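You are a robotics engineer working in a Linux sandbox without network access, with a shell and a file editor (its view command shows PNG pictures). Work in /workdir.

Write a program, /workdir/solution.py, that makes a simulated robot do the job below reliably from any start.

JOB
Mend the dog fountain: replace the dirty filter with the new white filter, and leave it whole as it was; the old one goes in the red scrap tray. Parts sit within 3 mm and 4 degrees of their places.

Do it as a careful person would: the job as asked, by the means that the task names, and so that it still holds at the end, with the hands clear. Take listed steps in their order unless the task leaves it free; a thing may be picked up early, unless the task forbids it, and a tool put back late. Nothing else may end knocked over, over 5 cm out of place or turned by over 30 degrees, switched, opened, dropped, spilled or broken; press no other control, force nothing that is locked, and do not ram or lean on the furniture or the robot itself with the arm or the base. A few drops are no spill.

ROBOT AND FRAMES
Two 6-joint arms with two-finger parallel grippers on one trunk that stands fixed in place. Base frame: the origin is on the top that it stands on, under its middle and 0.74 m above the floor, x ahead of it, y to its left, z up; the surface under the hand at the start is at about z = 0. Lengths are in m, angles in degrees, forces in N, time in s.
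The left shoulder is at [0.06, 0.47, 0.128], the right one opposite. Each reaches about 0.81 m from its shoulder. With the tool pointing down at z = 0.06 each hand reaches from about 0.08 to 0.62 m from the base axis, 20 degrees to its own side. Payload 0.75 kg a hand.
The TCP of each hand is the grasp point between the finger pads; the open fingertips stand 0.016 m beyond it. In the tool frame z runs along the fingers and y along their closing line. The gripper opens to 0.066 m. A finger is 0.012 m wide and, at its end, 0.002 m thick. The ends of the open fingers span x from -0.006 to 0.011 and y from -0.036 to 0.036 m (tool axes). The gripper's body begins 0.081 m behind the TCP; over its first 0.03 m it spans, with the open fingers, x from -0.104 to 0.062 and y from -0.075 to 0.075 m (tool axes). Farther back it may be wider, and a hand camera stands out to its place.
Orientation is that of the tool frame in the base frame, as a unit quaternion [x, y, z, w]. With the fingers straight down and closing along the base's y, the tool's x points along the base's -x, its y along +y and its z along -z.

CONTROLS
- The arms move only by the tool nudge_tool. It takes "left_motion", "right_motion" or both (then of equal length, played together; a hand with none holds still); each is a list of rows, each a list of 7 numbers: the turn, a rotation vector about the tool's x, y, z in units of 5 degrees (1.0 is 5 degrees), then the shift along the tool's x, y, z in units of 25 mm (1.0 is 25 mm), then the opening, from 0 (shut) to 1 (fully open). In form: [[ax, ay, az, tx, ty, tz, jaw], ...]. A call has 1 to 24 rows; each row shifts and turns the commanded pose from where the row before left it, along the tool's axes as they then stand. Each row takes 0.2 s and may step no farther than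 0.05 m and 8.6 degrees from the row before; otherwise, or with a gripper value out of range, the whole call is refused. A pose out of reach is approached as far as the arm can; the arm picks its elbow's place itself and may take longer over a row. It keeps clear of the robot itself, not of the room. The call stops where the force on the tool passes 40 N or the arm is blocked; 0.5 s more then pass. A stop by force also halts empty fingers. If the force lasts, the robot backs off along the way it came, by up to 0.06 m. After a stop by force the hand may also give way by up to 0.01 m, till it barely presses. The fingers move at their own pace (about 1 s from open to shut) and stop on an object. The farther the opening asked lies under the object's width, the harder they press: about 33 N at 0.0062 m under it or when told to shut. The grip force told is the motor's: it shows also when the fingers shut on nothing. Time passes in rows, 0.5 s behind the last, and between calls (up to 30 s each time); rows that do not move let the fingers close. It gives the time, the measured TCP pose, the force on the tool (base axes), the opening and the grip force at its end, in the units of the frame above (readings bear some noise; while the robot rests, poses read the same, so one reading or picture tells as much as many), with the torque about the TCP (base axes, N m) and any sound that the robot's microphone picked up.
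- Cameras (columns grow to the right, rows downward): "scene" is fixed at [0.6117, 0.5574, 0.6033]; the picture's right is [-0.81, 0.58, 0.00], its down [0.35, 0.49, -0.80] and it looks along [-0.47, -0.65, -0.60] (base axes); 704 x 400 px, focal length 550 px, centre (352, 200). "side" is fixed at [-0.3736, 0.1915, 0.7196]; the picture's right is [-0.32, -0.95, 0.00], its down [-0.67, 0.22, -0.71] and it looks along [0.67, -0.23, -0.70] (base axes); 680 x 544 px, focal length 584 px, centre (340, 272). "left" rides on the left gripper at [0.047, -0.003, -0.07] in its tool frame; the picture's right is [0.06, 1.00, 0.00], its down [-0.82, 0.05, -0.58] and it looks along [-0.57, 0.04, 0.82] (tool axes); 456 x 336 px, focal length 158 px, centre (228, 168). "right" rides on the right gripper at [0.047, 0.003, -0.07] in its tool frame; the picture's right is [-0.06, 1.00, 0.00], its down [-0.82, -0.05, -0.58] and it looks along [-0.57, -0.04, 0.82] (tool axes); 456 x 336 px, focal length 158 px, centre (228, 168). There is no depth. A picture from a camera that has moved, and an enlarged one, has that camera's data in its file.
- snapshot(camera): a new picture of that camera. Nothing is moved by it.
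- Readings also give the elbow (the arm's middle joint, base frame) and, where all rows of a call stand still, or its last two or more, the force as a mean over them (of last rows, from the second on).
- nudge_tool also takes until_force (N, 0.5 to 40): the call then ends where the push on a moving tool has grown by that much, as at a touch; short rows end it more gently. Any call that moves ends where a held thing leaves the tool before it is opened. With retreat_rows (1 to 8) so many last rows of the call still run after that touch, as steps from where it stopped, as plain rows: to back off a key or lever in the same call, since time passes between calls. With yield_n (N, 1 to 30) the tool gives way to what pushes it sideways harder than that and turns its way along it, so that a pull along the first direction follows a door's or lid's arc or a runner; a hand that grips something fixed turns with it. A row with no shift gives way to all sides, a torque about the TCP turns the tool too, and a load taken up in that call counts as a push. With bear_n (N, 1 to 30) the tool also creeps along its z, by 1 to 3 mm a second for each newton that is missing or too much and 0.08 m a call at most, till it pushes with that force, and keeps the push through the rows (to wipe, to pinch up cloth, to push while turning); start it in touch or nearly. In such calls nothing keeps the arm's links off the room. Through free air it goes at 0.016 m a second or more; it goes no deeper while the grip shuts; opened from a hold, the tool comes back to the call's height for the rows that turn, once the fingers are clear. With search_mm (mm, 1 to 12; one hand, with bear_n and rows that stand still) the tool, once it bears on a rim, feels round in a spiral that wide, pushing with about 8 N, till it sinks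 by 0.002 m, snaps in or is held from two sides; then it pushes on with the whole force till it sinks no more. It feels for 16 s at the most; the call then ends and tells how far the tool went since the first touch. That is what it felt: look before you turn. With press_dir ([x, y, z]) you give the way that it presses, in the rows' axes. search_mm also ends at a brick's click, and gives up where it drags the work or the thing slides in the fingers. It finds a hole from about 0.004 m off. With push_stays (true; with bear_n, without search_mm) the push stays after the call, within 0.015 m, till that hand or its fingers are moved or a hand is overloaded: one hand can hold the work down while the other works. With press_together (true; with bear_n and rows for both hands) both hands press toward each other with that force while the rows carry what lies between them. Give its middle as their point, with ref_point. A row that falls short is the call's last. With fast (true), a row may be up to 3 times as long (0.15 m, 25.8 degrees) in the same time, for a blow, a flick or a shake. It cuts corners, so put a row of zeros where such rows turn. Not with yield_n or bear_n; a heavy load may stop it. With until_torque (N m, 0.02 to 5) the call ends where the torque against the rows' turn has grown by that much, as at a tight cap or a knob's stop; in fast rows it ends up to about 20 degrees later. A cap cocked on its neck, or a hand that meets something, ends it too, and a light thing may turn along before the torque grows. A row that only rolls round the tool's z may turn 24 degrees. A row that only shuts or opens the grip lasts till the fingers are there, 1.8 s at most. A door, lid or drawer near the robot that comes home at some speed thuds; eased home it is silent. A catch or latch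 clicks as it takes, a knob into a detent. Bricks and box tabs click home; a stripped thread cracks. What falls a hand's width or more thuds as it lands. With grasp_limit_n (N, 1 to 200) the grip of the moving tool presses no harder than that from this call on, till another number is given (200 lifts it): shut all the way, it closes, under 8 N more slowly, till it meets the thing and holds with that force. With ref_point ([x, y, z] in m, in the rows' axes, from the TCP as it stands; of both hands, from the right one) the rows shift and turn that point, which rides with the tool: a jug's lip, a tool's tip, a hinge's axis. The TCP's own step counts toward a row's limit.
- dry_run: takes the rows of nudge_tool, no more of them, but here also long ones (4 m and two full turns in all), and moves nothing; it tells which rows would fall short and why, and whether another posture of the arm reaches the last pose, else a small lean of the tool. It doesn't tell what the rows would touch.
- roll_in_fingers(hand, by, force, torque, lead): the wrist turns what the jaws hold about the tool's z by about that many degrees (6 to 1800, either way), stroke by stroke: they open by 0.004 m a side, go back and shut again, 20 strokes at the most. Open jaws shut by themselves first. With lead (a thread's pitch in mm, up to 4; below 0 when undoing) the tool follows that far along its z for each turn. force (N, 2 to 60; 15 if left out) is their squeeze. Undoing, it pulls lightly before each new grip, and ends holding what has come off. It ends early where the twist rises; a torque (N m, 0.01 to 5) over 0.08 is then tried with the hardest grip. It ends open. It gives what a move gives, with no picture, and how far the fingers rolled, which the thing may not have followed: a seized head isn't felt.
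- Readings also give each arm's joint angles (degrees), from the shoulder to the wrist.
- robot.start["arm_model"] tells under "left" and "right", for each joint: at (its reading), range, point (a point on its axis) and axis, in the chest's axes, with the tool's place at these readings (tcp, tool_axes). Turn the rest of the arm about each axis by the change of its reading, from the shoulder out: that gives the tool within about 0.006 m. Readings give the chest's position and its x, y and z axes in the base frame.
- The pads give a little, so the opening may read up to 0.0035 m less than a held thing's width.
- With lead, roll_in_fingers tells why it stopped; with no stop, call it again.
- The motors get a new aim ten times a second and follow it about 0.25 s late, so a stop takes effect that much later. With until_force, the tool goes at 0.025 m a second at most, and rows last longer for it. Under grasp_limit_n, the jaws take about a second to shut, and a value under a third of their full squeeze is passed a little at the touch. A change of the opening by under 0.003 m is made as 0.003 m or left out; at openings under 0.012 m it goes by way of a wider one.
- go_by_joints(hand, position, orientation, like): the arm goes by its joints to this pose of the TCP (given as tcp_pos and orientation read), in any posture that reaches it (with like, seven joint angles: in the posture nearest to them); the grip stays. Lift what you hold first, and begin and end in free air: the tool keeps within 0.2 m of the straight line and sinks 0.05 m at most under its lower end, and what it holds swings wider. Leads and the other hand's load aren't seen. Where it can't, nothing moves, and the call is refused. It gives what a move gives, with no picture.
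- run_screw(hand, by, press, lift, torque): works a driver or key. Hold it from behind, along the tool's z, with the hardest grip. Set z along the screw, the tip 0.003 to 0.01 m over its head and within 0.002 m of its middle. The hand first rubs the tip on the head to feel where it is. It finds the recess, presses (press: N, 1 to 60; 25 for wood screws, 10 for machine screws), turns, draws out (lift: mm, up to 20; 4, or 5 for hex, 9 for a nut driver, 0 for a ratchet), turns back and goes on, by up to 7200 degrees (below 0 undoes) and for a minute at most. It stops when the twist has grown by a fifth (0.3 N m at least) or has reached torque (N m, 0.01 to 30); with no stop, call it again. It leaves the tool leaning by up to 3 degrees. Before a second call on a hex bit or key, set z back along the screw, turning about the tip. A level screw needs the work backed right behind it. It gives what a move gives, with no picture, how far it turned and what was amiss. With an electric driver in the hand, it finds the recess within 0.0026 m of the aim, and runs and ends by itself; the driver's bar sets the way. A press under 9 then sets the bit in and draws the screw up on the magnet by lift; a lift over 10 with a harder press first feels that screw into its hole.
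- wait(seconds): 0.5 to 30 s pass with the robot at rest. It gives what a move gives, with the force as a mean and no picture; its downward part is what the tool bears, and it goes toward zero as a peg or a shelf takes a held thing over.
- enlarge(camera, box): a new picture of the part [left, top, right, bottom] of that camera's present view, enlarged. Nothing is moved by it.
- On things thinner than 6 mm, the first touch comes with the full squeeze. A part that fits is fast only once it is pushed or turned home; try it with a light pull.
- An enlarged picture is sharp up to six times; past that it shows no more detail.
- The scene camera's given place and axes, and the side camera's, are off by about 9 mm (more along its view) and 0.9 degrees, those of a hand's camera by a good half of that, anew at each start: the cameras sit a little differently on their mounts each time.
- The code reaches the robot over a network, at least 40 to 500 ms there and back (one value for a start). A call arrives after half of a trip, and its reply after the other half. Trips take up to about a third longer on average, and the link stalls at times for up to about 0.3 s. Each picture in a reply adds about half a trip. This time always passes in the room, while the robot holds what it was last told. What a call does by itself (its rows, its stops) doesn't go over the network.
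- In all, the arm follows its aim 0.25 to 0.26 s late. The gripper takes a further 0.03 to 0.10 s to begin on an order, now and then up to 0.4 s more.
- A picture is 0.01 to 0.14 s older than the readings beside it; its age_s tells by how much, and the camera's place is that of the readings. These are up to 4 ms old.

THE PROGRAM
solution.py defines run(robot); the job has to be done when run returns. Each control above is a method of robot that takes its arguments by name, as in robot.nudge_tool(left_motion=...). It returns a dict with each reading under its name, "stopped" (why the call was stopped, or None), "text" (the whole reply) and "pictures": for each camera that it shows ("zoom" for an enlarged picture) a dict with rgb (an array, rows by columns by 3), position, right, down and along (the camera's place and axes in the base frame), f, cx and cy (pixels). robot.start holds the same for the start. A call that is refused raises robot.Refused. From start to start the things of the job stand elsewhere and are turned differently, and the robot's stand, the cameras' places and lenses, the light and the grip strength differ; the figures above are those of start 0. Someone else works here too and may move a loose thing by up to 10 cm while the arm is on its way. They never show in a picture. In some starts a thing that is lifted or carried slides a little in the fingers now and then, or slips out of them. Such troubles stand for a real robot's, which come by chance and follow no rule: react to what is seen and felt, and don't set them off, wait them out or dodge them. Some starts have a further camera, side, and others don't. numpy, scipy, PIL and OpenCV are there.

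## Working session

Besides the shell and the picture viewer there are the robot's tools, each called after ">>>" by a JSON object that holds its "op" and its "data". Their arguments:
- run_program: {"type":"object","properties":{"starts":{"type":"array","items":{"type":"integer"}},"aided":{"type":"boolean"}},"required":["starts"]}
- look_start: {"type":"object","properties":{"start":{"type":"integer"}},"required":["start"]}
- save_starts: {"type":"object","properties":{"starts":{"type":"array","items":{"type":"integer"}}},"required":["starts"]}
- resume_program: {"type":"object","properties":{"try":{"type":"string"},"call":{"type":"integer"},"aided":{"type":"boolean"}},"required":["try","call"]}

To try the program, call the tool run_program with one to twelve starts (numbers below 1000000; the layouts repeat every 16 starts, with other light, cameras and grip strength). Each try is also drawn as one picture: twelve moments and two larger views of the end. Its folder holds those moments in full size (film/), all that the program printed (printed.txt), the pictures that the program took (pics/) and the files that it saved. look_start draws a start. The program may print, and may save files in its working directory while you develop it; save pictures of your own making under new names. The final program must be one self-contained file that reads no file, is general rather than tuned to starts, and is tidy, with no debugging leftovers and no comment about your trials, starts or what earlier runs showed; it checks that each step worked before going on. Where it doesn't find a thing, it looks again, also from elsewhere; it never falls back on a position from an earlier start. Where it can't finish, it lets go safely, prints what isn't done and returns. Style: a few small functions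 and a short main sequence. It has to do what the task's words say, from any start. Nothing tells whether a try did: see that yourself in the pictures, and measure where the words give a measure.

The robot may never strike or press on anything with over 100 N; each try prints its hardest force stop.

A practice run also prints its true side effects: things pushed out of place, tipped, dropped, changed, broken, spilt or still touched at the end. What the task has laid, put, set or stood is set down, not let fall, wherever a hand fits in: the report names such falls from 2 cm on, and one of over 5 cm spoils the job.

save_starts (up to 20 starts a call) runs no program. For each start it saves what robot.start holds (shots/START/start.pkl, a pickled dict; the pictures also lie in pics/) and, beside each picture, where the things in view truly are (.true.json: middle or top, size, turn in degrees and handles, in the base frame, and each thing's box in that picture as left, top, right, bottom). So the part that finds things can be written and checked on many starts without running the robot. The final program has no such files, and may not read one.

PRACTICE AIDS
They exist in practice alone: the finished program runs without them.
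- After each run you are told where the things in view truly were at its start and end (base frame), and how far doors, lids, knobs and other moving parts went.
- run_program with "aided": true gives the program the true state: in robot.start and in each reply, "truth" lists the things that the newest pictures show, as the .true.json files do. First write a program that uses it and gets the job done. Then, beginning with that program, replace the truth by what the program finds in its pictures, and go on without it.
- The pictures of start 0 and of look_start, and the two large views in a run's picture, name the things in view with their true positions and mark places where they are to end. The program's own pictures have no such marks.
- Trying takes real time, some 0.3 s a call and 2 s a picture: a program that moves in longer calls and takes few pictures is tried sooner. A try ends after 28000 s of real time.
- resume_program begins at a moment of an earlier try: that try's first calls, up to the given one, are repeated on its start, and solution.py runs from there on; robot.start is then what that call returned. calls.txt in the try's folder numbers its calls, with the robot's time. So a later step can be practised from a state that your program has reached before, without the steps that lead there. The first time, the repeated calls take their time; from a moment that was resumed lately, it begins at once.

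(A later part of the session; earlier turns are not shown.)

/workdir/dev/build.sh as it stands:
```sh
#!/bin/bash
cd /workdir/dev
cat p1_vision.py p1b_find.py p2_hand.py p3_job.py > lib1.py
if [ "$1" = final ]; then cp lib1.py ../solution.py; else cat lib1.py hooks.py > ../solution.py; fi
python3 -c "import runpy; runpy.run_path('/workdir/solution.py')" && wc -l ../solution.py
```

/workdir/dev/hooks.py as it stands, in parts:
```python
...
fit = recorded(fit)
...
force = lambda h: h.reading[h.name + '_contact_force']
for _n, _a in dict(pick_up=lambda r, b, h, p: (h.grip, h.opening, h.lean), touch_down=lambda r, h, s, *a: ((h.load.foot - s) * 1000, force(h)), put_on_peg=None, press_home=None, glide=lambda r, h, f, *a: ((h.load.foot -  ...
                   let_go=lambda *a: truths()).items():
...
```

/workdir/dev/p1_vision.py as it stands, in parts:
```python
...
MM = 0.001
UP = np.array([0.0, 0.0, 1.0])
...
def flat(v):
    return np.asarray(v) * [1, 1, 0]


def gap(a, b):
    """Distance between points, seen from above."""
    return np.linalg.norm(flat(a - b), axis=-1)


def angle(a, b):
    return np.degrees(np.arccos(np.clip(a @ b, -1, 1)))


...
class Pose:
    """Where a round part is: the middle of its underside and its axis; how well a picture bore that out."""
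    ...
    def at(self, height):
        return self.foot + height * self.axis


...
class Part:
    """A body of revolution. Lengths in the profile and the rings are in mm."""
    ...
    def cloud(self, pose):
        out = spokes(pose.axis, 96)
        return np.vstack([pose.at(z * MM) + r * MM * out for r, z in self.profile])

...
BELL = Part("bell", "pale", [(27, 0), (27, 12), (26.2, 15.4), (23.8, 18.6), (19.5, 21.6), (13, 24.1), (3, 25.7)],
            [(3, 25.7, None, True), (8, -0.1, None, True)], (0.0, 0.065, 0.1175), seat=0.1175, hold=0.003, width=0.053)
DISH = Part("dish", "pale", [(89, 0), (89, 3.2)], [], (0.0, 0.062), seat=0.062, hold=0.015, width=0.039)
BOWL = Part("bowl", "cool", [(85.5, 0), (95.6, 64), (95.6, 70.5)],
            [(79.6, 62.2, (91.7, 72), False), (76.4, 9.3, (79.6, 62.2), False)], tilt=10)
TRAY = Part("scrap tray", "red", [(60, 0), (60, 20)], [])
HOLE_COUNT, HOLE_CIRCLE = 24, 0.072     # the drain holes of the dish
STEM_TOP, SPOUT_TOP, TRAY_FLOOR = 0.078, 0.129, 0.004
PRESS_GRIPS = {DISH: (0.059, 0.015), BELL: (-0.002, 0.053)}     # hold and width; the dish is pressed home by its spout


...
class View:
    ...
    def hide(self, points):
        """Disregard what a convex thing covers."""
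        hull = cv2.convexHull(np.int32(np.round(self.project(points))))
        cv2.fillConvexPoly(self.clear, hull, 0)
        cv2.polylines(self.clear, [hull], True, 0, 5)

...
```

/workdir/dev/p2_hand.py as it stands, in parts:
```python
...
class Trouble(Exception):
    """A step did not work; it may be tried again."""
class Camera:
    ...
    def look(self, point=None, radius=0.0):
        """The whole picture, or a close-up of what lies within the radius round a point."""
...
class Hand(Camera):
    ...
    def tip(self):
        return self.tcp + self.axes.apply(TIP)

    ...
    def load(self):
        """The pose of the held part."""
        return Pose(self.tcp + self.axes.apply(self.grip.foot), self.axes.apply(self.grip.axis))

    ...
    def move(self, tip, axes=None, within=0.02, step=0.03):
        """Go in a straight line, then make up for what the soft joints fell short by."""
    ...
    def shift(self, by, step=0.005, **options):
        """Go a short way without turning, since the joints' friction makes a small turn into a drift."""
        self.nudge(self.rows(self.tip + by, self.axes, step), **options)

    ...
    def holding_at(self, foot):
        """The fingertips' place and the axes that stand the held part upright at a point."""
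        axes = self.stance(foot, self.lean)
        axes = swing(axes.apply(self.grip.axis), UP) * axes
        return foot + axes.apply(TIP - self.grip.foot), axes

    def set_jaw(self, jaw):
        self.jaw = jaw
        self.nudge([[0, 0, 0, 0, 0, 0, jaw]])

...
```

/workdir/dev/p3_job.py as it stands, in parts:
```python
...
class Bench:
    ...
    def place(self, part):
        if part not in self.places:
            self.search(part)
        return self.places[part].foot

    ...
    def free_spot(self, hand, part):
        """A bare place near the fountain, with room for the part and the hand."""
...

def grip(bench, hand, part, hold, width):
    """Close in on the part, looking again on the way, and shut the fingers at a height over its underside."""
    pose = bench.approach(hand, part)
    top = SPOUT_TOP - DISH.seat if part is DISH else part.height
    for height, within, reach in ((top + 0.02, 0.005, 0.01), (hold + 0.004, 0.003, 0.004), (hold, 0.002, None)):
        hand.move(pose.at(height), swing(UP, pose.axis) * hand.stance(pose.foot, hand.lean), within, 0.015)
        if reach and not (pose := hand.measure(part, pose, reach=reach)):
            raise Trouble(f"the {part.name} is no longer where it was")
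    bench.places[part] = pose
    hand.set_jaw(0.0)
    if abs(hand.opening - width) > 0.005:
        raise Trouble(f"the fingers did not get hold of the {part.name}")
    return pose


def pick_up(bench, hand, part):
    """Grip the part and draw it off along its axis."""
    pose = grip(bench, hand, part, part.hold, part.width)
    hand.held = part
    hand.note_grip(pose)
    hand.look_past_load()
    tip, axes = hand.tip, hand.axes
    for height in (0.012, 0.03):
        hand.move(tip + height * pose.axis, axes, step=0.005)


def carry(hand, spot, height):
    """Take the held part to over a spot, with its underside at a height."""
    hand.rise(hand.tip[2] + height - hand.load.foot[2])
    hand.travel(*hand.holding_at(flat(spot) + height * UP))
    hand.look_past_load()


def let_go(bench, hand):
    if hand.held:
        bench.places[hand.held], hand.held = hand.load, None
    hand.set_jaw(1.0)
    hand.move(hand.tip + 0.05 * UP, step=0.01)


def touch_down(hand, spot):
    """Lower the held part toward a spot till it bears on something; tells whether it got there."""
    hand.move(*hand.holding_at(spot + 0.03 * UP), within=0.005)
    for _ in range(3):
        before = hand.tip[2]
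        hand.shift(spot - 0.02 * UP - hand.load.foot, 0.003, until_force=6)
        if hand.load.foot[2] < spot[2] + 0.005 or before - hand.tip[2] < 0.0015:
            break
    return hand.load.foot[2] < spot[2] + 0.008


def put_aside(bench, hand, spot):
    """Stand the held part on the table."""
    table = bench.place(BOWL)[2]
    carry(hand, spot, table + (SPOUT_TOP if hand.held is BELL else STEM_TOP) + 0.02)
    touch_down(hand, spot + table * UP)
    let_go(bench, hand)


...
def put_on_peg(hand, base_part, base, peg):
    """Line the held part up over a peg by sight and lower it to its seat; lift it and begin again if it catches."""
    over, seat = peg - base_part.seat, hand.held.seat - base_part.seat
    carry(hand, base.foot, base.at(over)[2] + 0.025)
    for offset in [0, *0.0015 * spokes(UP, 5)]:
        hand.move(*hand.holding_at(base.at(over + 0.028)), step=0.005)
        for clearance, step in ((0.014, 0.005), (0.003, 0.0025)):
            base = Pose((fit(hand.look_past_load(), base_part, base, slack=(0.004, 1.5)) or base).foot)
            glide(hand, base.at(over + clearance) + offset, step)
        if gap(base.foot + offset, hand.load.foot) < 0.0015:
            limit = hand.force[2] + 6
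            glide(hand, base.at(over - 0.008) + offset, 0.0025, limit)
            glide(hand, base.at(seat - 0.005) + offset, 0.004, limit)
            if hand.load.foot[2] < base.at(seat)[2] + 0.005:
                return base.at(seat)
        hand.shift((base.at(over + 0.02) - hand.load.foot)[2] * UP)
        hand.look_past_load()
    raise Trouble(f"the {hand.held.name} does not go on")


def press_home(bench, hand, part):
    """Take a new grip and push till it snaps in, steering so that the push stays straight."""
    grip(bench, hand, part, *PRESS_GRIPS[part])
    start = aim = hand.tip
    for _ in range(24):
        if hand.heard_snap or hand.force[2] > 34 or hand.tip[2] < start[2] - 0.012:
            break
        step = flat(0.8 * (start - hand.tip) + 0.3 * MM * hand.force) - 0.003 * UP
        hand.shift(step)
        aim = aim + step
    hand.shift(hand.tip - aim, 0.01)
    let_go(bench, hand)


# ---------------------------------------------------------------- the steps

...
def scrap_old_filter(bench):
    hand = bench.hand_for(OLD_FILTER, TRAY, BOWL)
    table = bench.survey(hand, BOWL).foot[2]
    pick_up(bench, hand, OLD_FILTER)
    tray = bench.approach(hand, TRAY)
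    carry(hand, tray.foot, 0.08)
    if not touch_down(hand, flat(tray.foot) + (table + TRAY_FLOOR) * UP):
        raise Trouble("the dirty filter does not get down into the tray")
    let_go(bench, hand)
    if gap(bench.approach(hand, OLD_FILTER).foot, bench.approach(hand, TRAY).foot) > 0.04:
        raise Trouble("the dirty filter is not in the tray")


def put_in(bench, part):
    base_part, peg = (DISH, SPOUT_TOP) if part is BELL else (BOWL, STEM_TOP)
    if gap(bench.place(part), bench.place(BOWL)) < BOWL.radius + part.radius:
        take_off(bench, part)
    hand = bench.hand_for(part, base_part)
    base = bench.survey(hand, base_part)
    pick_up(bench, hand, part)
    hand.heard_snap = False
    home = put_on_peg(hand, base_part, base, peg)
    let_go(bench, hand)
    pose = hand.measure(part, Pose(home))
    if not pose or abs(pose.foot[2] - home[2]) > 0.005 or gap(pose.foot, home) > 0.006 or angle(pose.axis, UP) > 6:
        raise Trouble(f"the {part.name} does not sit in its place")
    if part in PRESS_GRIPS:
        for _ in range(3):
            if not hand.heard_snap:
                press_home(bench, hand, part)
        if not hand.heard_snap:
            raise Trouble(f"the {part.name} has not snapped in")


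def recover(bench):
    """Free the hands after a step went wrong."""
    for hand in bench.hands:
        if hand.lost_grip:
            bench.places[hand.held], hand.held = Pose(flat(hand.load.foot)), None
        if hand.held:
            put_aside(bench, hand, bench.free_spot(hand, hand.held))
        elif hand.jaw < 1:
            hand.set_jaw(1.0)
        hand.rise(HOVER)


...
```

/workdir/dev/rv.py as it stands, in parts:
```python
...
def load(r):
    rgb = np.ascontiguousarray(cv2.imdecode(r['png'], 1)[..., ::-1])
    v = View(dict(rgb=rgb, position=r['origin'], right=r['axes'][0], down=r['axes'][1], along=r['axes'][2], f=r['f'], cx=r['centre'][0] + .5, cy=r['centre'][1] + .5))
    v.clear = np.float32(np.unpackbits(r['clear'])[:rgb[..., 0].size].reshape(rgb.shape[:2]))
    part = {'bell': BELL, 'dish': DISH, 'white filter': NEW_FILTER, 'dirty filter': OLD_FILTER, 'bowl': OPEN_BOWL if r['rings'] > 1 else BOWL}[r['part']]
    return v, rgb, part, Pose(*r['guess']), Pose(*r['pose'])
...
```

>>> {"op": "run_program", "data": {"starts": [6,8,12,14,15,16], "aided": true}}

```text
start 6: the program ran to its end; ended at 378 s after 378 calls; force stops 0; side effects: none; picture: runs/023_start6/film.png
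truly, at the start (base frame, m): dog fountain bowl middle [0.189, -0.042, 0.039], turned 81.0 degrees; white filter middle [0.126, 0.213, 0.018], turned 17.0 degrees; fountain drinking dish middle [0.189, -0.042, 0.075], turned 81.0 degrees; fountain spout middle [0.189, -0.042, 0.095], turned 81.0 degrees; fountain bell middle [0.189, -0.042, 0.13], turned 81.0 degrees; scrap tray top [0.013, 0.189, 0.004], turned 94.0 degrees; filter board middle [0.155, 0.19, 0.004], turned 90.0 degrees; red scrap tray middle [0.013, 0.189, 0.013], turned 94.0 degrees
truly, at the end (base frame, m): dog fountain bowl middle [0.189, -0.042, 0.039], turned 81.0 degrees; white filter middle [0.189, -0.043, 0.05], turned 13.0 degrees; fountain drinking dish middle [0.189, -0.041, 0.075], turned 74.0 degrees; fountain spout middle [0.189, -0.042, 0.095], turned 79.0 degrees; fountain bell middle [0.189, -0.042, 0.13], turned 83.0 degrees; dirty filter middle [0.021, 0.18, 0.014], turned 60.0 degrees; scrap tray top [0.013, 0.189, 0.004], turned 94.0 degrees; orange t-shirt middle [0.38, -0.561, 0.011], its own corners (two of the hem, then the upper outer ends) [[0.26, -0.585, 0.013], [0.262, -0.52, 0.009], [0.348, -0.491, 0.009], [0.347, -0.634, 0.011]], the middle of its top edge [0.255, -0.564, 0.008], 27% lying open
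[216 222s] bowl=[189, -42, 39]/0 white=[189, -43, 50]/0 dish=[188, -42, 75]/0 spout=[189, -42, 96]/0 bell=[370, -127, 13]/0 tray=[13, 189, 13]/0 dirty=[21, 180, 14]/0
Trouble: the fingers did not get hold of the dish.
sounds: ['pop', 'pop', 'snap', 'snap']

start 8: the program ran to its end; ended at 841 s after 712 calls; force stops 0; side effects: none; picture: runs/023_start8/film.png
truly, at the start (base frame, m): dog fountain bowl middle [0.21, -0.153, 0.039], turned -74.0 degrees; white filter middle [0.362, -0.274, 0.018], turned -80.0 degrees; fountain drinking dish middle [0.21, -0.153, 0.075], turned -74.0 degrees; fountain spout middle [0.21, -0.153, 0.095], turned -74.0 degrees; fountain bell middle [0.21, -0.153, 0.13], turned -74.0 degrees; scrap tray top [0.481, -0.212, 0.004], turned -45.0 degrees; filter board middle [0.366, -0.307, 0.004], turned -42.0 degrees; red scrap tray middle [0.481, -0.212, 0.013], turned -45.0 degrees
truly, at the end (base frame, m): dog fountain bowl middle [0.21, -0.153, 0.039], turned -74.0 degrees; white filter middle [0.21, -0.153, 0.05], turned -40.0 degrees; fountain drinking dish middle [0.209, -0.152, 0.075], turned -80.0 degrees; fountain spout middle [0.241, -0.481, 0.018], turned -162.0 degrees; fountain bell middle [0.242, -0.515, 0.029], turned -162.0 degrees; dirty filter middle [0.49, -0.203, 0.014], turned -105.0 degrees; scrap tray top [0.481, -0.212, 0.004], turned -45.0 degrees; filter board middle [0.37, -0.307, 0.004], turned -43.0 degrees
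[29 29s] TEXT heard: snap, pop
[35 39s] bowl=[210, -153, 39]/0 white=[362, -274, 18]/0 dish=[210, -153, 75]/0 spout=[278, -458, 35]/9 bell=[273, -460, 70]/9 tray=[481, -212, 13]/0
Trouble: the bell slipped out of the fingers.
[139 167s] bowl=[210, -153, 39]/0 white=[283, -463, 10]/0 dish=[-30, -213, 13]/0 spout=[244, -481, 18]/73 bell=[242, -514, 29]/73 tray=[481, -212, 13]/0 dirty=[490, -203, 14]/0
Trouble: the white filter has moved.
[235 275s] bowl=[210, -153, 39]/0 white=[210, -153, 50]/0 dish=[211, -153, 75]/0 spout=[241, -481, 18]/73 bell=[242, -515, 29]/73 tray=[481, -212, 13]/0 dirty=[490, -203, 14]/0
Trouble: the fingers did not get hold of the dish.
[305 358s] bowl=[210, -153, 39]/0 white=[210, -153, 50]/0 dish=[210, -153, 75]/0 spout=[241, -481, 18]/73 bell=[242, -515, 29]/73 tray=[481, -212, 13]/0 dirty=[490, -203, 14]/0
Trouble: the fingers did not get hold of the dish.
[378 442s] bowl=[210, -153, 39]/0 white=[210, -153, 50]/0 dish=[210, -153, 75]/0 spout=[241, -481, 18]/73 bell=[242, -515, 29]/73 tray=[481, -212, 13]/0 dirty=[490, -203, 14]/0
Trouble: the fingers did not get hold of the dish.
[451 527s] bowl=[210, -153, 39]/0 white=[210, -153, 50]/0 dish=[210, -153, 75]/0 spout=[241, -481, 18]/73 bell=[242, -515, 29]/73 tray=[481, -212, 13]/0 dirty=[490, -203, 14]/0
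Trouble: the fingers did not get hold of the dish.
[524 613s] bowl=[210, -153, 39]/0 white=[210, -153, 50]/0 dish=[209, -153, 75]/0 spout=[241, -481, 18]/73 bell=[242, -515, 29]/73 tray=[481, -212, 13]/0 dirty=[490, -203, 14]/0
Trouble: the fingers did not get hold of the dish.
[564 666s] STOPPED stopped in row 1 (right hand): the held thing left the tool; the commanded pose is now the measured one
[564 666s] bowl=[210, -153, 39]/0 white=[210, -153, 50]/0 dish=[194, -156, 90]/4 spout=[241, -481, 18]/73 bell=[242, -515, 29]/73 tray=[481, -212, 13]/0 dirty=[490, -203, 14]/0
Trouble: the dish slipped out of the fingers.
[638 752s] bowl=[210, -153, 39]/0 white=[210, -153, 50]/0 dish=[209, -152, 75]/0 spout=[241, -481, 18]/73 bell=[242, -515, 29]/73 tray=[481, -212, 13]/0 dirty=[490, -203, 14]/0
Trouble: the fingers did not get hold of the dish.
[709 834s] bowl=[210, -153, 39]/0 white=[210, -153, 50]/0 dish=[209, -152, 75]/0 spout=[241, -481, 18]/73 bell=[242, -515, 29]/73 tray=[481, -212, 13]/0 dirty=[490, -203, 14]/0
Trouble: the fingers did not get hold of the dish.
Not done: put the dish back and press its spout home; press the bell back on
sounds: ['pop', 'snap, pop']

start 12: the program ran to its end; ended at 564 s after 543 calls; force stops 0; side effects: none; picture: runs/023_start12/film.png
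truly, at the start (base frame, m): dog fountain bowl middle [0.187, -0.057, 0.039], turned -57.0 degrees; white filter middle [0.37, -0.347, 0.018], turned -12.0 degrees; fountain drinking dish middle [0.187, -0.057, 0.075], turned -57.0 degrees; fountain spout middle [0.187, -0.057, 0.095], turned -57.0 degrees; fountain bell middle [0.187, -0.057, 0.13], turned -57.0 degrees; filter board middle [0.371, -0.314, 0.004], turned -46.0 degrees; red scrap tray middle [0.455, -0.195, 0.013], turned -51.0 degrees
truly, at the end (base frame, m): dog fountain bowl middle [0.187, -0.057, 0.039], turned -57.0 degrees; white filter middle [0.186, -0.056, 0.05], turned 25.0 degrees; fountain drinking dish middle [0.187, -0.056, 0.075], turned -63.0 degrees; fountain spout middle [0.187, -0.057, 0.095], turned -63.0 degrees; fountain bell middle [0.187, -0.057, 0.13], turned -60.0 degrees; dirty filter middle [0.46, -0.189, 0.014], turned -95.0 degrees; scrap tray top [0.455, -0.195, 0.004], turned -51.0 degrees; filter board middle [0.371, -0.314, 0.004], turned -46.0 degrees
[99 114s] bowl=[187, -57, 39]/0 white=[375, -318, 18]/0 dish=[33, -243, 13]/0 spout=[33, -242, 34]/0 bell=[199, -253, 13]/0 tray=[455, -195, 13]/0 dirty=[460, -189, 14]/0
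Trouble: the white filter is no longer where it was.
[153 168s] bowl=[187, -57, 39]/0 white=[188, -56, 50]/0 dish=[33, -243, 13]/0 spout=[33, -242, 34]/0 bell=[199, -253, 13]/0 tray=[455, -195, 13]/0 dirty=[460, -189, 14]/0
Trouble: the white filter does not sit in its place.
[288 306s] bowl=[187, -57, 39]/0 white=[186, -56, 50]/0 dish=[187, -56, 75]/0 spout=[187, -57, 96]/0 bell=[199, -253, 13]/0 tray=[455, -195, 13]/0 dirty=[460, -189, 14]/0
Trouble: the fingers did not get hold of the dish.
[362 383s] bowl=[187, -57, 39]/0 white=[186, -56, 50]/0 dish=[187, -57, 75]/0 spout=[187, -57, 96]/0 bell=[199, -253, 13]/0 tray=[455, -195, 13]/0 dirty=[460, -189, 14]/0
Trouble: the fingers did not get hold of the dish.
sounds: ['pop', 'pop', 'snap', 'snap']

start 14: the program ran to its end; ended at 323 s after 264 calls; force stops 0; side effects: none; picture: runs/023_start14/film.png
truly, at the start (base frame, m): dog fountain bowl middle [0.195, 0.017, 0.039], turned 96.0 degrees; white filter middle [0.194, 0.252, 0.017], turned 119.0 degrees; fountain drinking dish middle [0.195, 0.017, 0.075], turned 96.0 degrees; fountain spout middle [0.195, 0.017, 0.095], turned 96.0 degrees; fountain bell middle [0.195, 0.017, 0.13], turned 96.0 degrees; scrap tray top [0.006, 0.148, 0.004], turned 93.0 degrees; orange t-shirt middle [0.38, -0.561, 0.011], its own corners (two of the hem, then the upper outer ends) [[0.26, -0.585, 0.013], [0.262, -0.52, 0.009], [0.348, -0.491, 0.009], [0.347, -0.634, 0.011]], the middle of its top edge [0.255, -0.564, 0.008], 27% lying open; filter board middle [0.155, 0.19, 0.004], turned 90.0 degrees
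truly, at the end (base frame, m): dog fountain bowl middle [0.194, 0.018, 0.039], turned 95.0 degrees; white filter middle [0.195, 0.017, 0.05], turned 103.0 degrees; fountain drinking dish middle [0.194, 0.017, 0.075], turned 101.0 degrees; fountain spout middle [0.194, 0.018, 0.095], turned 96.0 degrees; fountain bell middle [0.194, 0.018, 0.13], turned 92.0 degrees; dirty filter middle [0.007, 0.151, 0.014], turned 70.0 degrees; scrap tray top [0.006, 0.148, 0.004], turned 93.0 degrees; orange t-shirt middle [0.38, -0.561, 0.011], its own corners (two of the hem, then the upper outer ends) [[0.26, -0.585, 0.013], [0.262, -0.52, 0.009], [0.348, -0.491, 0.009], [0.347, -0.634, 0.011]], the middle of its top edge [0.255, -0.564, 0.008], 27% lying open
sounds: ['pop', 'pop', 'snap', 'snap']

start 15: the program ran to its end; ended at 522 s after 441 calls; force stops 0; side effects: none; picture: runs/023_start15/film.png
truly, at the start (base frame, m): dog fountain bowl middle [0.229, -0.068, 0.039], turned -57.0 degrees; white filter middle [0.365, -0.363, 0.018], turned 134.0 degrees; fountain drinking dish middle [0.229, -0.068, 0.075], turned -57.0 degrees; fountain spout middle [0.229, -0.068, 0.095], turned -57.0 degrees; fountain bell middle [0.229, -0.068, 0.13], turned -57.0 degrees; scrap tray top [0.481, -0.224, 0.004], turned -43.0 degrees; filter board middle [0.367, -0.302, 0.004], turned -42.0 degrees; red scrap tray middle [0.481, -0.224, 0.013], turned -43.0 degrees
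truly, at the end (base frame, m): dog fountain bowl middle [0.229, -0.069, 0.039], turned -58.0 degrees; white filter middle [0.229, -0.068, 0.05], turned 174.0 degrees; fountain drinking dish middle [0.229, -0.07, 0.075], turned -65.0 degrees; fountain spout middle [0.229, -0.069, 0.095], turned -64.0 degrees; fountain bell middle [0.229, -0.069, 0.13], turned -61.0 degrees; dirty filter middle [0.481, -0.219, 0.014], turned -94.0 degrees; scrap tray top [0.481, -0.224, 0.004], turned -43.0 degrees; filter board middle [0.367, -0.302, 0.004], turned -42.0 degrees
[163 200s] STOPPED stopped in row 5 (right hand): the held thing left the tool; the commanded pose is now the measured one
[163 200s] bowl=[229, -68, 39]/0 white=[229, -67, 50]/0 dish=[54, -238, 13]/0 spout=[54, -237, 34]/0 bell=[-72, -147, 13]/0 tray=[481, -224, 13]/0 dirty=[481, -219, 14]/0
Trouble: the dish slipped out of the fingers.
[219 262s] bowl=[229, -68, 39]/0 white=[229, -67, 50]/0 dish=[230, -69, 75]/0 spout=[230, -68, 96]/2 bell=[-72, -147, 13]/0 tray=[481, -224, 13]/0 dirty=[481, -219, 14]/0
Trouble: the fingers did not get hold of the dish.
[292 349s] bowl=[229, -68, 39]/0 white=[229, -67, 50]/0 dish=[229, -69, 75]/0 spout=[230, -69, 96]/1 bell=[-72, -147, 13]/0 tray=[481, -224, 13]/0 dirty=[481, -219, 14]/0
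Trouble: the fingers did not get hold of the dish.
sounds: ['pop', 'pop', 'snap', 'snap']

start 16: the program ran to its end; ended at 291 s after 292 calls; force stops 0; side effects: none; picture: runs/023_start16/film.png
truly, at the start (base frame, m): dog fountain bowl middle [0.198, -0.1, 0.039], turned 129.0 degrees; white filter middle [0.139, 0.256, 0.016], turned -132.0 degrees; fountain drinking dish middle [0.198, -0.1, 0.075], turned 129.0 degrees; fountain spout middle [0.198, -0.1, 0.095], turned 129.0 degrees; fountain bell middle [0.198, -0.1, 0.13], turned 129.0 degrees; scrap tray top [0.011, 0.194, 0.004], turned 91.0 degrees; filter board middle [0.146, 0.192, 0.004], turned 93.0 degrees; red scrap tray middle [0.011, 0.194, 0.013], turned 91.0 degrees
truly, at the end (base frame, m): dog fountain bowl middle [0.197, -0.1, 0.039], turned 129.0 degrees; white filter middle [0.198, -0.1, 0.05], turned -135.0 degrees; fountain drinking dish middle [0.198, -0.1, 0.075], turned 131.0 degrees; fountain bell middle [0.197, -0.1, 0.13], turned 132.0 degrees; dirty filter middle [0.004, 0.186, 0.014], turned 103.0 degrees; scrap tray top [0.011, 0.194, 0.004], turned 91.0 degrees; orange t-shirt middle [0.38, -0.561, 0.011], its own corners (two of the hem, then the upper outer ends) [[0.26, -0.585, 0.013], [0.262, -0.52, 0.009], [0.348, -0.491, 0.009], [0.347, -0.634, 0.011]], the middle of its top edge [0.255, -0.564, 0.008], 27% lying open
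sounds: ['pop', 'pop', 'snap', 'snap']
```

```bash
cd /workdir; awk '/> pick_up.*bell/{c++} c>=1' runs/023_start8/log.txt | cut -c1-170 | head -32; for s in 6 12 15; do grep -B5 'TROUBLE the fingers' runs/023_start$s/log.txt | cut -c1-150 | head -6; done; grep -B7 'TROUBLE the white filter does not' runs/023_start12/log.txt | cut -c1-170
```

```text
[16 15s] > pick_up  right bell
[17 18s]         . r 9 [-90.3 200.5 123.4] -> [ 223.7 -159.1  217.3] [-1.4, -4.4, -2.3] 0.066 
[18 18s]       fit#4 bell [ 216.5 -159.4  113.3] ax[0.  0.5] s0.99 moved [ 0.5  0.  -0.6] -true [ 6.5 -6.3 -3.7] tilt 0
[19 20s]         . r 3 [-2.8  9.4 41.7] -> [ 220.9 -151.5  179.1] [1.1, 0.8, 1.7] 0.066 
[20 21s]         . r 1 [4.4 0.9 4.3] -> [ 218.3 -154.   174.4] [1.1, 0.8, 1.4] 0.066 
[21 21s]       fit#5 bell [ 216.8 -159.5  113.9] ax[-0.1  0.1] s1.00 moved [ 0.3 -0.1  0.6] -true [ 6.8 -6.5 -3.1] tilt 0
[22 22s]         . r 3 [-0.3  1.2 37.5] -> [ 217.6 -156.6  137.5] [2.0, 0.0, 2.5] 0.066 
[23 22s]       fit#6 bell [ 216.5 -160.1  115.1] ax[-0.6 -0.7] s0.85 moved [-0.2 -0.6  1.2] -true [ 6.4 -7.3 -1.9] tilt 0
[24 24s]         . r 1 [-0.2 -0.4  3.4] -> [ 218.  -156.2  128.7] [3.2, 4.5, 0.7] 0.066 
[25 24s]         . r 1 [ 0.7 -0.7 -5.4] -> [ 217.8 -157.4  131.7] [2.2, 3.6, -1.3] 0.066 
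[26 25s]         . r 1 [-0.6 -0.2 -2.4] -> [ 218.  -158.   133.8] [1.1, 2.5, -1.1] 0.066 
[27 27s]         . r 1 [0. 0. 0.] -> [ 217.3 -158.1  133.8] [1.3, 0.9, -0.1] 0.052 
[27 27s] TEXT heard: pop
[28 27s]       fit#7 bell [ 216.6 -160.3  115.1] ax[-1.  -0.5] s0.97 moved [ 0.1 -0.2 -0. ] -true [ 6.4 -6.4 -2.9] tilt 0
[29 29s]         . r 3 [  0.5  -0.8 -12. ] -> [ 216.7 -159.9  142.1] [-0.5, 1.0, -4.3] 0.0519 
[29 29s] TEXT heard: snap, pop
[30 31s]         . r 5 [ -0.7  -1.1 -21.7] -> [ 216.3 -159.   164.6] [-0.4, -0.2, -3.7] 0.0519 
[30 31s] < pick_up ([ 2.5 -0.2 18.7] ax[0.1 0.2] s0.00, 0.0519, 0)
[30 31s] > carry right [ 282. -461.    0.] 0.14540166180247943
[31 34s]         . r 11 [ 113.4 -271.7   21.3] -> [ 285.  -455.6  165.1] [-0.8, 0.6, 0.2] 0.0519 
[32 34s]       fit#8 bell [ 282.7 -455.2  146.5] ax[-2.4 -2.5] s0.97 moved [0.2 0.1 0.1] -true [-0.8 -2.8 -0.5] tilt 3
[32 34s] < carry ([ 2.4 -0.2 18.6] ax[ 2.1 -0.3] s0.00, 0.0519)
[32 34s] > touch_down right [ 282.  -461.    -3.6]
[33 36s]         . r 5 [ -6.3  -0.  120.1] -> [ 293.2 -461.1   53.5] [-1.7, -0.7, 20.7] 0.0479 
[34 37s]         . r 1 [7.7 1.3 9. ] -> [ 287.4 -462.2   45.6] [2.5, -1.4, 19.7] 0.0465 
[35 39s]         . r 17 [-0.8  5.4 50.5] -> [ 278.2 -462.8   33.2] [-2.0, 0.2, -2.3] 0.0433 6
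[35 39s] ~
[35 39s] TROUBLE the bell slipped out of the fingers
[35 39s] bowl=[210, -153, 39]/0 white=[362, -274, 18]/0 dish=[210, -153, 75]/0 spout=[278, -458, 35]/9 bell=[273, -460, 70]/9 tray=[481, -212, 13]/0
[36 40s]         . r 1 [0. 0. 0.] -> [ 278.7 -462.8   33.6] [-0.7, 1.1, -1.7] 0.066 
[37 43s]         . r 13 [  19.1  -13.1 -180.6] -> [ 277.8 -463.3  212.3] [-1.1, 0.1, -2.5] 0.066 
[37 43s] > free_spot  right bell
[212 218s]       fit#53 dish [188.  -44.1  59.4] ax[ 0.1 -0.1] s0.96 moved [ 0.8 -0.4  0.1] -true [-0.  -2.1 -2.6] tilt 0
[213 220s]         . r 2 [ 1.1  0.6 23.5] -> [189.8 -41.1 140.1] [-0.5, 0.4, 2.5] 0.0657 
[214 220s]       fit#54 dish [187.9 -44.2  59.4] ax[ 0.2 -0. ] s0.95 moved [-0.1 -0.1  0. ] -true [-0.1 -2.2 -2.6] tilt 0
[215 220s]         . r 1 [-0.6  0.7  5.7] -> [190.6 -39.4 133.5] [1.2, -0.7, 2.4] 0.0657 
[216 222s]         . r 1 [0. 0. 0.] -> [190.1 -40.  131.9] [0.3, -0.4, 2.7] 0.0245 
[216 222s] TROUBLE the fingers did not get hold of the dish
[284 302s]       fit#75 dish [192.6 -58.8  58.5] ax[ 0.1 -0.1] s1.00 moved [ 0.4 -0.7  0.1] -true [ 5.6 -2.8 -3.5] tilt 0
[285 303s]         . r 2 [-1.2  2.2 26.6] -> [194.9 -54.3 140. ] [-0.4, 0.6, 3.5] 0.0659 
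[286 303s]       fit#76 dish [192.6 -59.2  58.6] ax[-0.1 -0.1] s0.94 moved [-0.1 -0.5  0.1] -true [ 5.5 -3.3 -3.4] tilt 0
[287 304s]         . r 1 [1.5 1.1 6.4] -> [194.2 -55.4 133.8] [0.4, -0.3, 1.2] 0.0659 
[288 306s]         . r 1 [0. 0. 0.] -> [194.2 -55.4 131.7] [1.1, 2.3, 2.0] 0.0244 
[288 306s] TROUBLE the fingers did not get hold of the dish
[215 257s]       fit#55 dish [228.  -62.4  60.1] ax[-0.1 -0.2] s1.00 moved [-0.2 -0.5  0.2] -true [-2.   6.6 -1.9] tilt 0
[216 258s]         . r 1 [-0.7  0.3  4.8] -> [227.6 -58.1 134.8] [0.0, 1.6, 2.6] 0.066 
[217 260s]         . r 1 [ 0.1 -2.1 -0.3] -> [227.6 -58.5 133.9] [-0.6, 1.3, 2.6] 0.066 
[218 260s]         . r 1 [-0.3 -1.9 -1.1] -> [228.6 -59.4 133.4] [-1.3, -2.0, 1.4] 0.066 
[219 262s]         . r 1 [0. 0. 0.] -> [229.4 -60.6 131.9] [-0.5, 2.0, 3.8] 0.0245 
[219 262s] TROUBLE the fingers did not get hold of the dish
[150 165s]         . r 1 [0.2 0.4 4. ] -> [194.1 -56.5  57.3] [-1.3, -0.9, 13.3] 0.0525 
[150 165s] < glide (array([0.4, 0.5, 5.9]), [-1.3, -0.9, 13.3], '[188, -56, 50]/0 dish=')
[150 165s] > let_go  right
[151 166s]         . r 1 [0. 0. 0.] -> [194.1 -57.3  50.5] [0.2, 0.2, 2.1] 0.0659 
[152 168s]         . r 6 [  1.1  -2.9 -49.9] -> [194.2 -60.3  87.7] [0.3, 0.9, -2.3] 0.0659 
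[152 168s] < let_go bowl=[187, -57, 39]/0 white=[188, -56, 50]/0 dish=[33, -243, 13]/0 spout=[33, -242, 34]/0 bell=[199, -253, 13]/0 tray=[455, -195, 13]/0 dirty=[460, -1
[153 168s]       fit#39 white filter [192.9 -60.6  37. ] ax[0. 0.] s0.00 moved [0. 0. 0.] -true [ 4.9 -4.6 -3. ] tilt 0
[153 168s] TROUBLE the white filter does not sit in its place
```

```bash
cd /workdir; for d in runs/018_start* runs/02[13]_start*; do echo "$d: $(awk '/> pick_up.*bell/{c++} c==1' $d/log.txt | grep -m1 -B1 -A0 'heard' | cut -c1-130 | tr '\n' ' ' | sed 's/  */ /g')"; done; for s in 14 16; do grep -A34 '> press_home.*dish' runs/023_start$s/log.txt | grep -A20 ' 1 \[0. 0. 0.\]' | cut -c1-130 | head -16; done
```

```text
runs/018_start0: [29 37s] . r 1 [0. 0. 0.] -> [203. -99.1 140.4] [0.4, 0.9, 0.6] 0.0528 [29 37s] TEXT heard: pop 
runs/018_start10: [29 41s] . r 3 [ 0.2 -0.2 -12. ] -> [185.6 -76.7 142.5] [-0.1, 2.6, -4.4] 0.0524 [29 41s] TEXT heard: pop 
runs/018_start11: [29 33s] . r 3 [ -0.2 0.2 -12. ] -> [ 136. -107.7 144.1] [1.0, 4.3, -4.7] 0.0523 [29 33s] TEXT heard: pop 
runs/018_start12: [29 27s] . r 3 [ 0.4 -0.7 -12. ] -> [193.3 -57.2 141.3] [1.9, 2.9, -4.3] 0.0522 [29 27s] TEXT heard: pop 
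runs/018_start13: [30 28s] . l 3 [ 0.4 -0.1 -12. ] -> [213. 5.7 144.8] [0.0, -1.0, -2.7] 0.0521 [30 28s] TEXT heard: pop 
runs/018_start14: [28 32s] . l 1 [0. 0. 0.] -> [191.7 7.6 136.9] [0.1, -3.9, -0.6] 0.0528 [28 32s] TEXT heard: pop 
runs/018_start15: [32 36s] . r 3 [ -0.5 -0.5 -12. ] -> [228.3 -58.6 146.8] [1.5, 2.2, -4.3] 0.0523 [32 36s] TEXT heard: pop 
runs/018_start5: [29 38s] . r 1 [0. 0. 0.] -> [189.8 -84.2 138.5] [-0.5, -1.2, 0.2] 0.0515 [29 38s] TEXT heard: pop 
runs/018_start6: [30 30s] . r 3 [ 0. 0.1 -12. ] -> [190.1 -41.4 144.5] [-0.9, 1.4, -3.0] 0.0524 [30 30s] TEXT heard: pop 
runs/018_start7: [29 38s] . r 1 [0. 0. 0.] -> [173.5 -40.6 138.6] [-0.7, 1.4, -0.8] 0.0524 [29 38s] TEXT heard: pop 
runs/018_start8: [29 29s] . r 3 [ 0.5 -0.7 -12. ] -> [ 217.2 -157.7 142. ] [2.9, 4.4, -5.9] 0.0522 [29 29s] TEXT heard: pop 
runs/018_start9: [46 44s] . r 3 [ -0.3 0.6 -12. ] -> [ 206.9 -123.3 143.5] [1.6, 6.5, -6.8] 0.0525 [46 44s] TEXT heard: pop 
runs/021_start0: [32 40s] . r 3 [ 0.3 -0.5 -12. ] -> [ 201.7 -102.2 144.7] [0.2, 0.1, -2.3] 0.0527 [] [32 40s] TEXT heard: pop 
runs/021_start14: [30 33s] . l 3 [ -0.4 -0.1 -12. ] -> [191.9 8.5 141.5] [-0.2, -1.9, -4.3] 0.0526 [] [30 33s] TEXT heard: pop 
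runs/021_start7: [34 42s] . r 3 [ -0.1 -0.3 -12. ] -> [173.7 -40. 142.4] [1.8, 5.6, -5.7] 0.0524 [] [34 42s] TEXT heard: pop 
runs/021_start9: [45 44s] . r 3 [ -0.2 0.6 -12. ] -> [ 205.3 -126.1 145.7] [0.5, 0.0, -3.5] 0.0524 [] [45 44s] TEXT heard: pop 
runs/023_start12: [30 28s] . r 3 [ 0.4 -0.7 -12. ] -> [193.3 -56.9 141.9] [1.2, 1.1, -2.7] 0.0522 [30 28s] TEXT heard: pop 
runs/023_start14: [26 30s] . l 1 [0. 0. 0.] -> [191.6 8.1 135.4] [0.6, -1.4, -1.2] 0.0526 [26 30s] TEXT heard: pop 
runs/023_start15: [30 33s] . r 1 [0. 0. 0.] -> [228.9 -57.4 137.2] [0.4, 2.5, -0.3] 0.0523 [30 33s] TEXT heard: pop 
runs/023_start16: [31 28s] . r 3 [ 0.2 -0.4 -12. ] -> [ 202.3 -100.2 144.6] [-0.5, 0.6, -2.6] 0.0526 [31 28s] TEXT heard: pop 
runs/023_start6: [30 30s] . r 3 [ 0. 0.1 -12. ] -> [190.5 -41.3 144.7] [-0.8, 0.9, -2.9] 0.0524 [30 30s] TEXT heard: pop 
runs/023_start8: [27 27s] . r 1 [0. 0. 0.] -> [ 217.3 -158.1 133.8] [1.3, 0.9, -0.1] 0.052 [27 27s] TEXT heard: pop 
[189 234s]         . l 1 [0. 0. 0.] -> [191.5   6.3 135.6] [1.5, -4.6, 2.4] 0.0127 
[190 236s]         . l 1 [-1.4  0.1  3. ] -> [191.8   5.8 135.5] [2.0, -3.2, 5.9] 0.0126 
[191 236s]         . l 1 [-0.5  0.2  3. ] -> [192.1   5.  135.5] [1.6, -4.5, 8.1] 0.0126 
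[192 238s]         . l 1 [-0.1 -0.1  3. ] -> [192.1   4.3 135.2] [1.3, -2.1, 10.2] 0.0126 
[193 238s]         . l 1 [1.3 0.2 3. ] -> [192.2   4.  135.1] [1.7, -3.8, 12.9] 0.0126 
[194 239s]         . l 1 [1.1 0.2 3. ] -> [192.2   3.9 135. ] [1.2, -3.3, 13.0] 0.0126 
[195 240s]         . l 1 [1.5 0.  2.9] -> [192.1   4.2 134.7] [2.2, -4.0, 14.5] 0.0126 
[196 242s]         . l 1 [1.1 0.3 2.9] -> [192.1   5.3 134.1] [1.4, -1.5, 15.8] 0.0126 
[196 242s] TEXT heard: snap
[197 243s]         . l 2 [ -5.3  -0.5 -19. ] -> [191.8   7.  133.4] [-0.6, 7.0, 0.1] 0.0126 
[197 243s] > let_go  left
[198 244s]         . l 1 [0. 0. 0.] -> [191.3   5.7 135.4] [0.0, 1.3, 0.8] 0.066 
[199 246s]         . l 5 [ -1.2  -0.4 -50. ] -> [190.9   5.9 178.3] [-0.6, 2.8, -2.9] 0.066 
[199 246s] < let_go bowl=[195, 17, 39]/0 white=[196, 16, 50]/0 dish=[195, 16, 75]/0 spout=[195, 17, 95]/0 bell=[401, 277, 13]/0 tr
[200 247s]         . l 3 [ -0.4  -0.3 -37.7] -> [190.2   7.5 219.9] [-0.5, 6.3, -3.6] 0.066 
[200 247s] > survey  left dish
[218 224s]         . r 1 [0. 0. 0.] -> [202.7 -99.2 135. ] [1.3, 3.5, 0.4] 0.0125 
[219 225s]         . r 1 [-1.2  0.1  3. ] -> [202.9 -98.7 134.9] [0.8, 3.7, 3.8] 0.0125 
[220 225s]         . r 1 [-0.7  0.3  3. ] -> [203.3 -98.3 135. ] [0.6, 1.5, 6.5] 0.0125 
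[221 226s]         . r 1 [0.5 0.3 3. ] -> [203.3 -98.1 135. ] [0.5, 1.7, 8.8] 0.0125 
[222 227s]         . r 1 [0.8 0.3 3. ] -> [203.3 -98.2 134.8] [-0.3, 1.8, 11.9] 0.0125 
[223 228s]         . r 1 [0.9 0.6 3. ] -> [203.2 -98.4 134.8] [0.1, 0.4, 14.4] 0.0125 
[224 228s]         . r 1 [1.2 0.3 3. ] -> [203.1 -98.6 134.7] [0.0, 0.6, 15.5] 0.0125 
[225 229s]         . r 1 [1.1 0.3 3. ] -> [202.6 -99.4 133.6] [-0.8, -0.2, 17.9] 0.0125 
[225 229s] TEXT heard: snap
[226 230s]         . r 2 [ -3.7  -2.2 -19.2] -> [202.6 -99.7 133.6] [-1.4, -1.0, 0.0] 0.0125 
[226 230s] > let_go  right
[227 232s]         . r 1 [0. 0. 0.] -> [ 201.8 -102.1  135.3] [-0.8, -3.5, -1.5] 0.0659 
[228 233s]         . r 6 [  0.7  -1.8 -50. ] -> [ 202.2 -101.5  178. ] [0.0, -0.1, -2.4] 0.0659 
[228 233s] < let_go bowl=[198, -100, 39]/0 white=[198, -100, 50]/0 dish=[198, -100, 75]/0 spout=[198, -100, 95]/0 bell=[228, -299,
[229 234s]         . r 3 [  1.2  -1.5 -37.9] -> [ 202.4 -100.6  215.3] [-0.2, -0.1, -2.7] 0.0659 
[229 234s] > survey  right dish
```

```bash
cd /workdir/dev; sed -i "s/OPEN_BOWL if r\['rings'\] > 1 else BOWL/BOWL/" rv.py; python3 rv.py ../runs/023_start12 39 44 2>&1 | tail -2; for s in 6 8 12 14 15 16; do grep -A1 '< let_go' ../runs/023_start$s/log.txt | grep 'fit.*' | cut -c1-150|head -3; done
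```

```text
[145 154s]       fit#34 white filter [190.5 -42.3  40.2] ax[0.1 0.5] s0.80 moved [-0.3 -1.1  1.4] -true [1.5 0.8 0.2] tilt 0
[206 213s]       fit#51 dish [188.2 -44.1  59.2] ax[ 0.2 -0.2] s1.00 moved [ 0.5  0.7 -0.7] -true [ 0.2 -2.1 -2.8] tilt 0
[281 287s]       fit#71 dish [188.1 -43.6  58.9] ax[ 0.1 -0.1] s0.95 moved [ 0.2  0.6 -0.5] -true [ 0.2 -2.6 -3.1] tilt 0
[185 221s]       fit#55 white filter [ 216.  -160.6   38.9] ax[ 0.1 -0.4] s0.80 moved [0.4 0.6 1.4] -true [ 6.  -7.6 -1.1] tilt 0
[224 264s]       fit#67 dish [ 216.9 -159.5   59.2] ax[ 0.1 -0.1] s0.95 moved [ 0.6  0.1 -0. ] -true [ 5.9 -6.5 -2.8] tilt 0
[295 347s]       fit#87 dish [ 217.  -160.1   59.5] ax[-0.1 -0.3] s1.00 moved [ 1.   0.  -0.2] -true [ 7.  -7.2 -2.5] tilt 0
[153 168s]       fit#39 white filter [192.9 -60.6  37. ] ax[0. 0.] s0.00 moved [0. 0. 0.] -true [ 4.9 -4.6 -3. ] tilt 0
[239 258s]       fit#61 white filter [191.9 -60.   38. ] ax[ 0.2 -0.3] s0.80 moved [-0.4  0.5  1.6] -true [ 6.  -4.1 -2. ] tilt 0
[278 296s]       fit#73 dish [192.7 -59.5  58.7] ax[-0.1 -0. ] s0.94 moved [-0.3  0.4  0. ] -true [ 5.6 -3.5 -3.3] tilt 0
[139 176s]       fit#34 white filter [191.9  10.8  39.4] ax[-0.8  1.9] s0.61 moved [ 0.9 -0.6  1.1] -true [-4.2 -4.8 -0.6] tilt 0
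[180 224s]       fit#46 dish [191.4  10.8  59.1] ax[ 0.1 -0. ] s0.84 moved [ 0.8 -0.1  0.6] -true [-3.6 -5.2 -2.9] tilt 0
[239 292s]       fit#61 bell [191.2  10.9 115.7] ax[ 0.2 -0.3] s0.93 moved [0.2 0.5 0.2] -true [-3.7 -6.2 -3.3] tilt 0
[147 180s]       fit#34 white filter [227.  -61.7  38.9] ax[-0.2 -0.1] s0.74 moved [0.4 0.4 1.1] -true [-2.1  5.3 -1.1] tilt 0
[207 249s]       fit#52 dish [228.3 -62.7  59.4] ax[-0.2 -0.3] s1.00 moved [ 1.4  0.1 -0.4] -true [-1.7  6.2 -2.6] tilt 0
[282 338s]       fit#72 dish [227.2 -63.1  59.9] ax[-0.  -0.4] s1.00 moved [ 0.4  0.2 -0.5] -true [-1.8  5.8 -2.1] tilt 0
[160 166s]       fit#39 white filter [197.9 -95.5  43.6] ax[-0.   0.2] s0.80 moved [0.5 1.5 2. ] -true [-0.1  4.5  3.6] tilt 0
[205 213s]       fit#51 dish [ 201.4 -102.3   61.9] ax[ 0.3 -0.3] s1.00 moved [0.4 0.8 0.1] -true [ 3.5 -2.3 -0.1] tilt 0
[266 266s]       fit#66 bell [ 201.1 -102.8  117.7] ax[ 0.2 -0. ] s0.89 moved [-0.9 -0.6  1.6] -true [ 4.1 -1.8 -1.3] tilt 0
```

View /tmp/a.png

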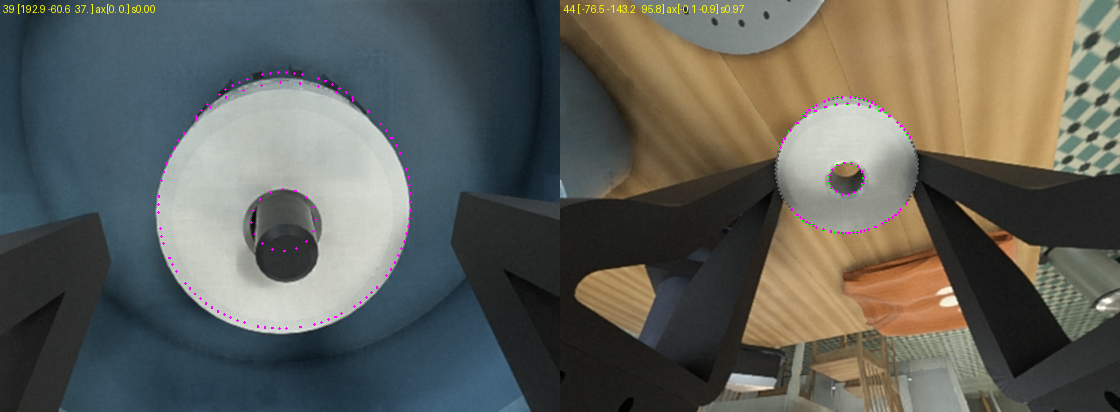

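```bash
cd /workdir/dev; python3 - <<'EOF'
p=open('p1_vision.py').read()
p=p.replace('''PRESS_GRIPS = {DISH: (0.059, 0.015), BELL: (-0.002, 0.053)}     # hold and width; the dish is pressed home by its spout
''','''COLLAR_TOP, SPOUT_FOOT = 0.089, 0.061
PRESS_HOLD = {DISH: 0.0625, BELL: -0.002}   # the dish is pressed home by the tip of the spout, which stands in its collar
''')
p=p.replace('''TRAY = Part(''','''STEM = Part("stem", "dark", [(9.5, 60), (9.5, 78)], [])
TRAY = Part(''')
open('p1_vision.py','w').write(p)

p=open('p3_job.py').read()
p=p.replace('def grip(bench, hand, part, hold, width):','def grip(bench, hand, part, hold):')
p=p.replace('''    hand.set_jaw(0.0)
    if abs(hand.opening - width) > 0.005:
        raise Trouble(f"the fingers did not get hold of the {part.name}")
    return pose
''','''    hand.set_jaw(0.0)
    return pose
''')
p=p.replace('''    pose = grip(bench, hand, part, part.hold, part.width)
''','''    pose = grip(bench, hand, part, part.hold)
    if abs(hand.opening - part.width) > 0.005:
        raise Trouble(f"the fingers did not get hold of the {part.name}")
''')
p=p.replace('*PRESS_GRIPS[part]','PRESS_HOLD[part]').replace('PRESS_GRIPS','PRESS_HOLD')
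p=p.replace('''    hand.move(*hand.holding_at(spot + 0.03 * UP), within=0.005)
    for _ in range(3):
        before = hand.tip[2]
        hand.shift(spot - 0.02 * UP - hand.load.foot, 0.003, until_force=6)
        if hand.load.foot[2] < spot[2] + 0.005 or before - hand.tip[2] < 0.0015:
            break
    return hand.load.foot[2] < spot[2] + 0.008
''','''    hand.move(*hand.holding_at(spot + 0.07 * UP), within=0.005)
    for _ in range(4):
        before = hand.tip[2]
        hand.shift(spot - 0.02 * UP - hand.load.foot, 0.004, until_force=6)
        if hand.load.foot[2] < spot[2] + 0.005 or before - hand.tip[2] < 0.0015:
            break
    return hand.load.foot[2] - spot[2]
''').replace('till it bears on something; tells whether it got there."""','till it bears on something; tells how far over the spot that is."""')
p=p.replace('''def put_aside(bench, hand, spot):
    """Stand the held part on the table."""
    table = bench.place(BOWL)[2]
    carry(hand, spot, table + (SPOUT_TOP if hand.held is BELL else STEM_TOP) + 0.02)
    touch_down(hand, spot + table * UP)
    let_go(bench, hand)
''','''def take_aside(bench, hand, spot):
    """Bring the held part down on the table at a spot; tells how far over the table it stopped."""
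    table = bench.place(BOWL)[2]
    carry(hand, spot, table + (SPOUT_TOP if hand.held is BELL else STEM_TOP) + 0.025)
    return touch_down(hand, spot + table * UP)
''')
p=p.replace('''    put_aside(bench, hand, spot)


def scrap''','''    short = take_aside(bench, hand, spot)
    if part is BELL and short > 0.04:
        put_on_peg(hand, DISH, bench.places[DISH], COLLAR_TOP + BELL.seat - SPOUT_FOOT)
        let_go(bench, hand)
        press_home(bench, hand, BELL)
        raise Trouble("the spout came off with the bell")
    let_go(bench, hand)


def scrap''')
p=p.replace('''    if not touch_down(hand, flat(tray.foot) + (table + TRAY_FLOOR) * UP):''','''    if touch_down(hand, flat(tray.foot) + (table + TRAY_FLOOR) * UP) > 0.01:''')
p=p.replace('''            put_aside(bench, hand, bench.free_spot(hand, hand.held))
''','''            take_aside(bench, hand, bench.free_spot(hand, hand.held))
            let_go(bench, hand)
''')
a=p.index('def press_home'); b=p.index('# ---------------------------------------------------------------- the steps')
p=p[:a]+'''def push_down(hand):
    """Push till a snap is heard, steering so that the push stays straight, and ease off again."""
    start = aim = hand.tip
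    for _ in range(24):
        if hand.heard_snap or hand.force[2] > 34 or hand.tip[2] < start[2] - 0.012:
            break
        step = flat(0.8 * (start - hand.tip) + 0.3 * MM * hand.force) - 0.003 * UP
        hand.shift(step)
        aim = aim + step
    hand.shift(hand.tip - aim, 0.01)


def press_home(bench, hand, part):
    for _ in range(3):
        if not hand.heard_snap:
            grip(bench, hand, part, PRESS_HOLD[part])
            push_down(hand)
            let_go(bench, hand)
    if not hand.heard_snap:
        raise Trouble(f"the {part.name} has not snapped in")


def check_seat(bench, hand, part, home):
    view = hand.look(home, part.radius + 0.02)
    view.hide(STEM.cloud(Pose(home - part.seat * UP)))
    pose = fit(view, part, Pose(home))
    if not pose or abs(pose.foot[2] - home[2]) > 0.005 or gap(pose.foot, home) > 0.006 or angle(pose.axis, UP) > 6:
        raise Trouble(f"the {part.name} does not sit in its place")


'''+p[b:]
a=p.index('    hand.heard_snap = False\n    home = put_on_peg'); b=p.index('def recover')
p=p[:a]+'''    home = put_on_peg(hand, base_part, base, peg)
    let_go(bench, hand)
    check_seat(bench, hand, part, home)
    if part in PRESS_HOLD:
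        press_home(bench, hand, part)


'''+p[b:]
p=p.replace('''    carry(hand, base.foot, base.at(over)[2] + 0.025)
''','''    carry(hand, base.foot, base.at(over)[2] + 0.025)
    hand.heard_snap = False
''')
p=p.replace("carry(hand, tray.foot, 0.08)","carry(hand, tray.foot, table + 0.08)")
open('p3_job.py','w').write(p)
p=open('hooks.py').read()
p=p.replace("press_home=None,","press_home=None, push_down=lambda r, h: (h.heard_snap, h.opening),")
open('hooks.py','w').write(p)
EOF
./build.sh
```

```text
957 ../solution.py
```

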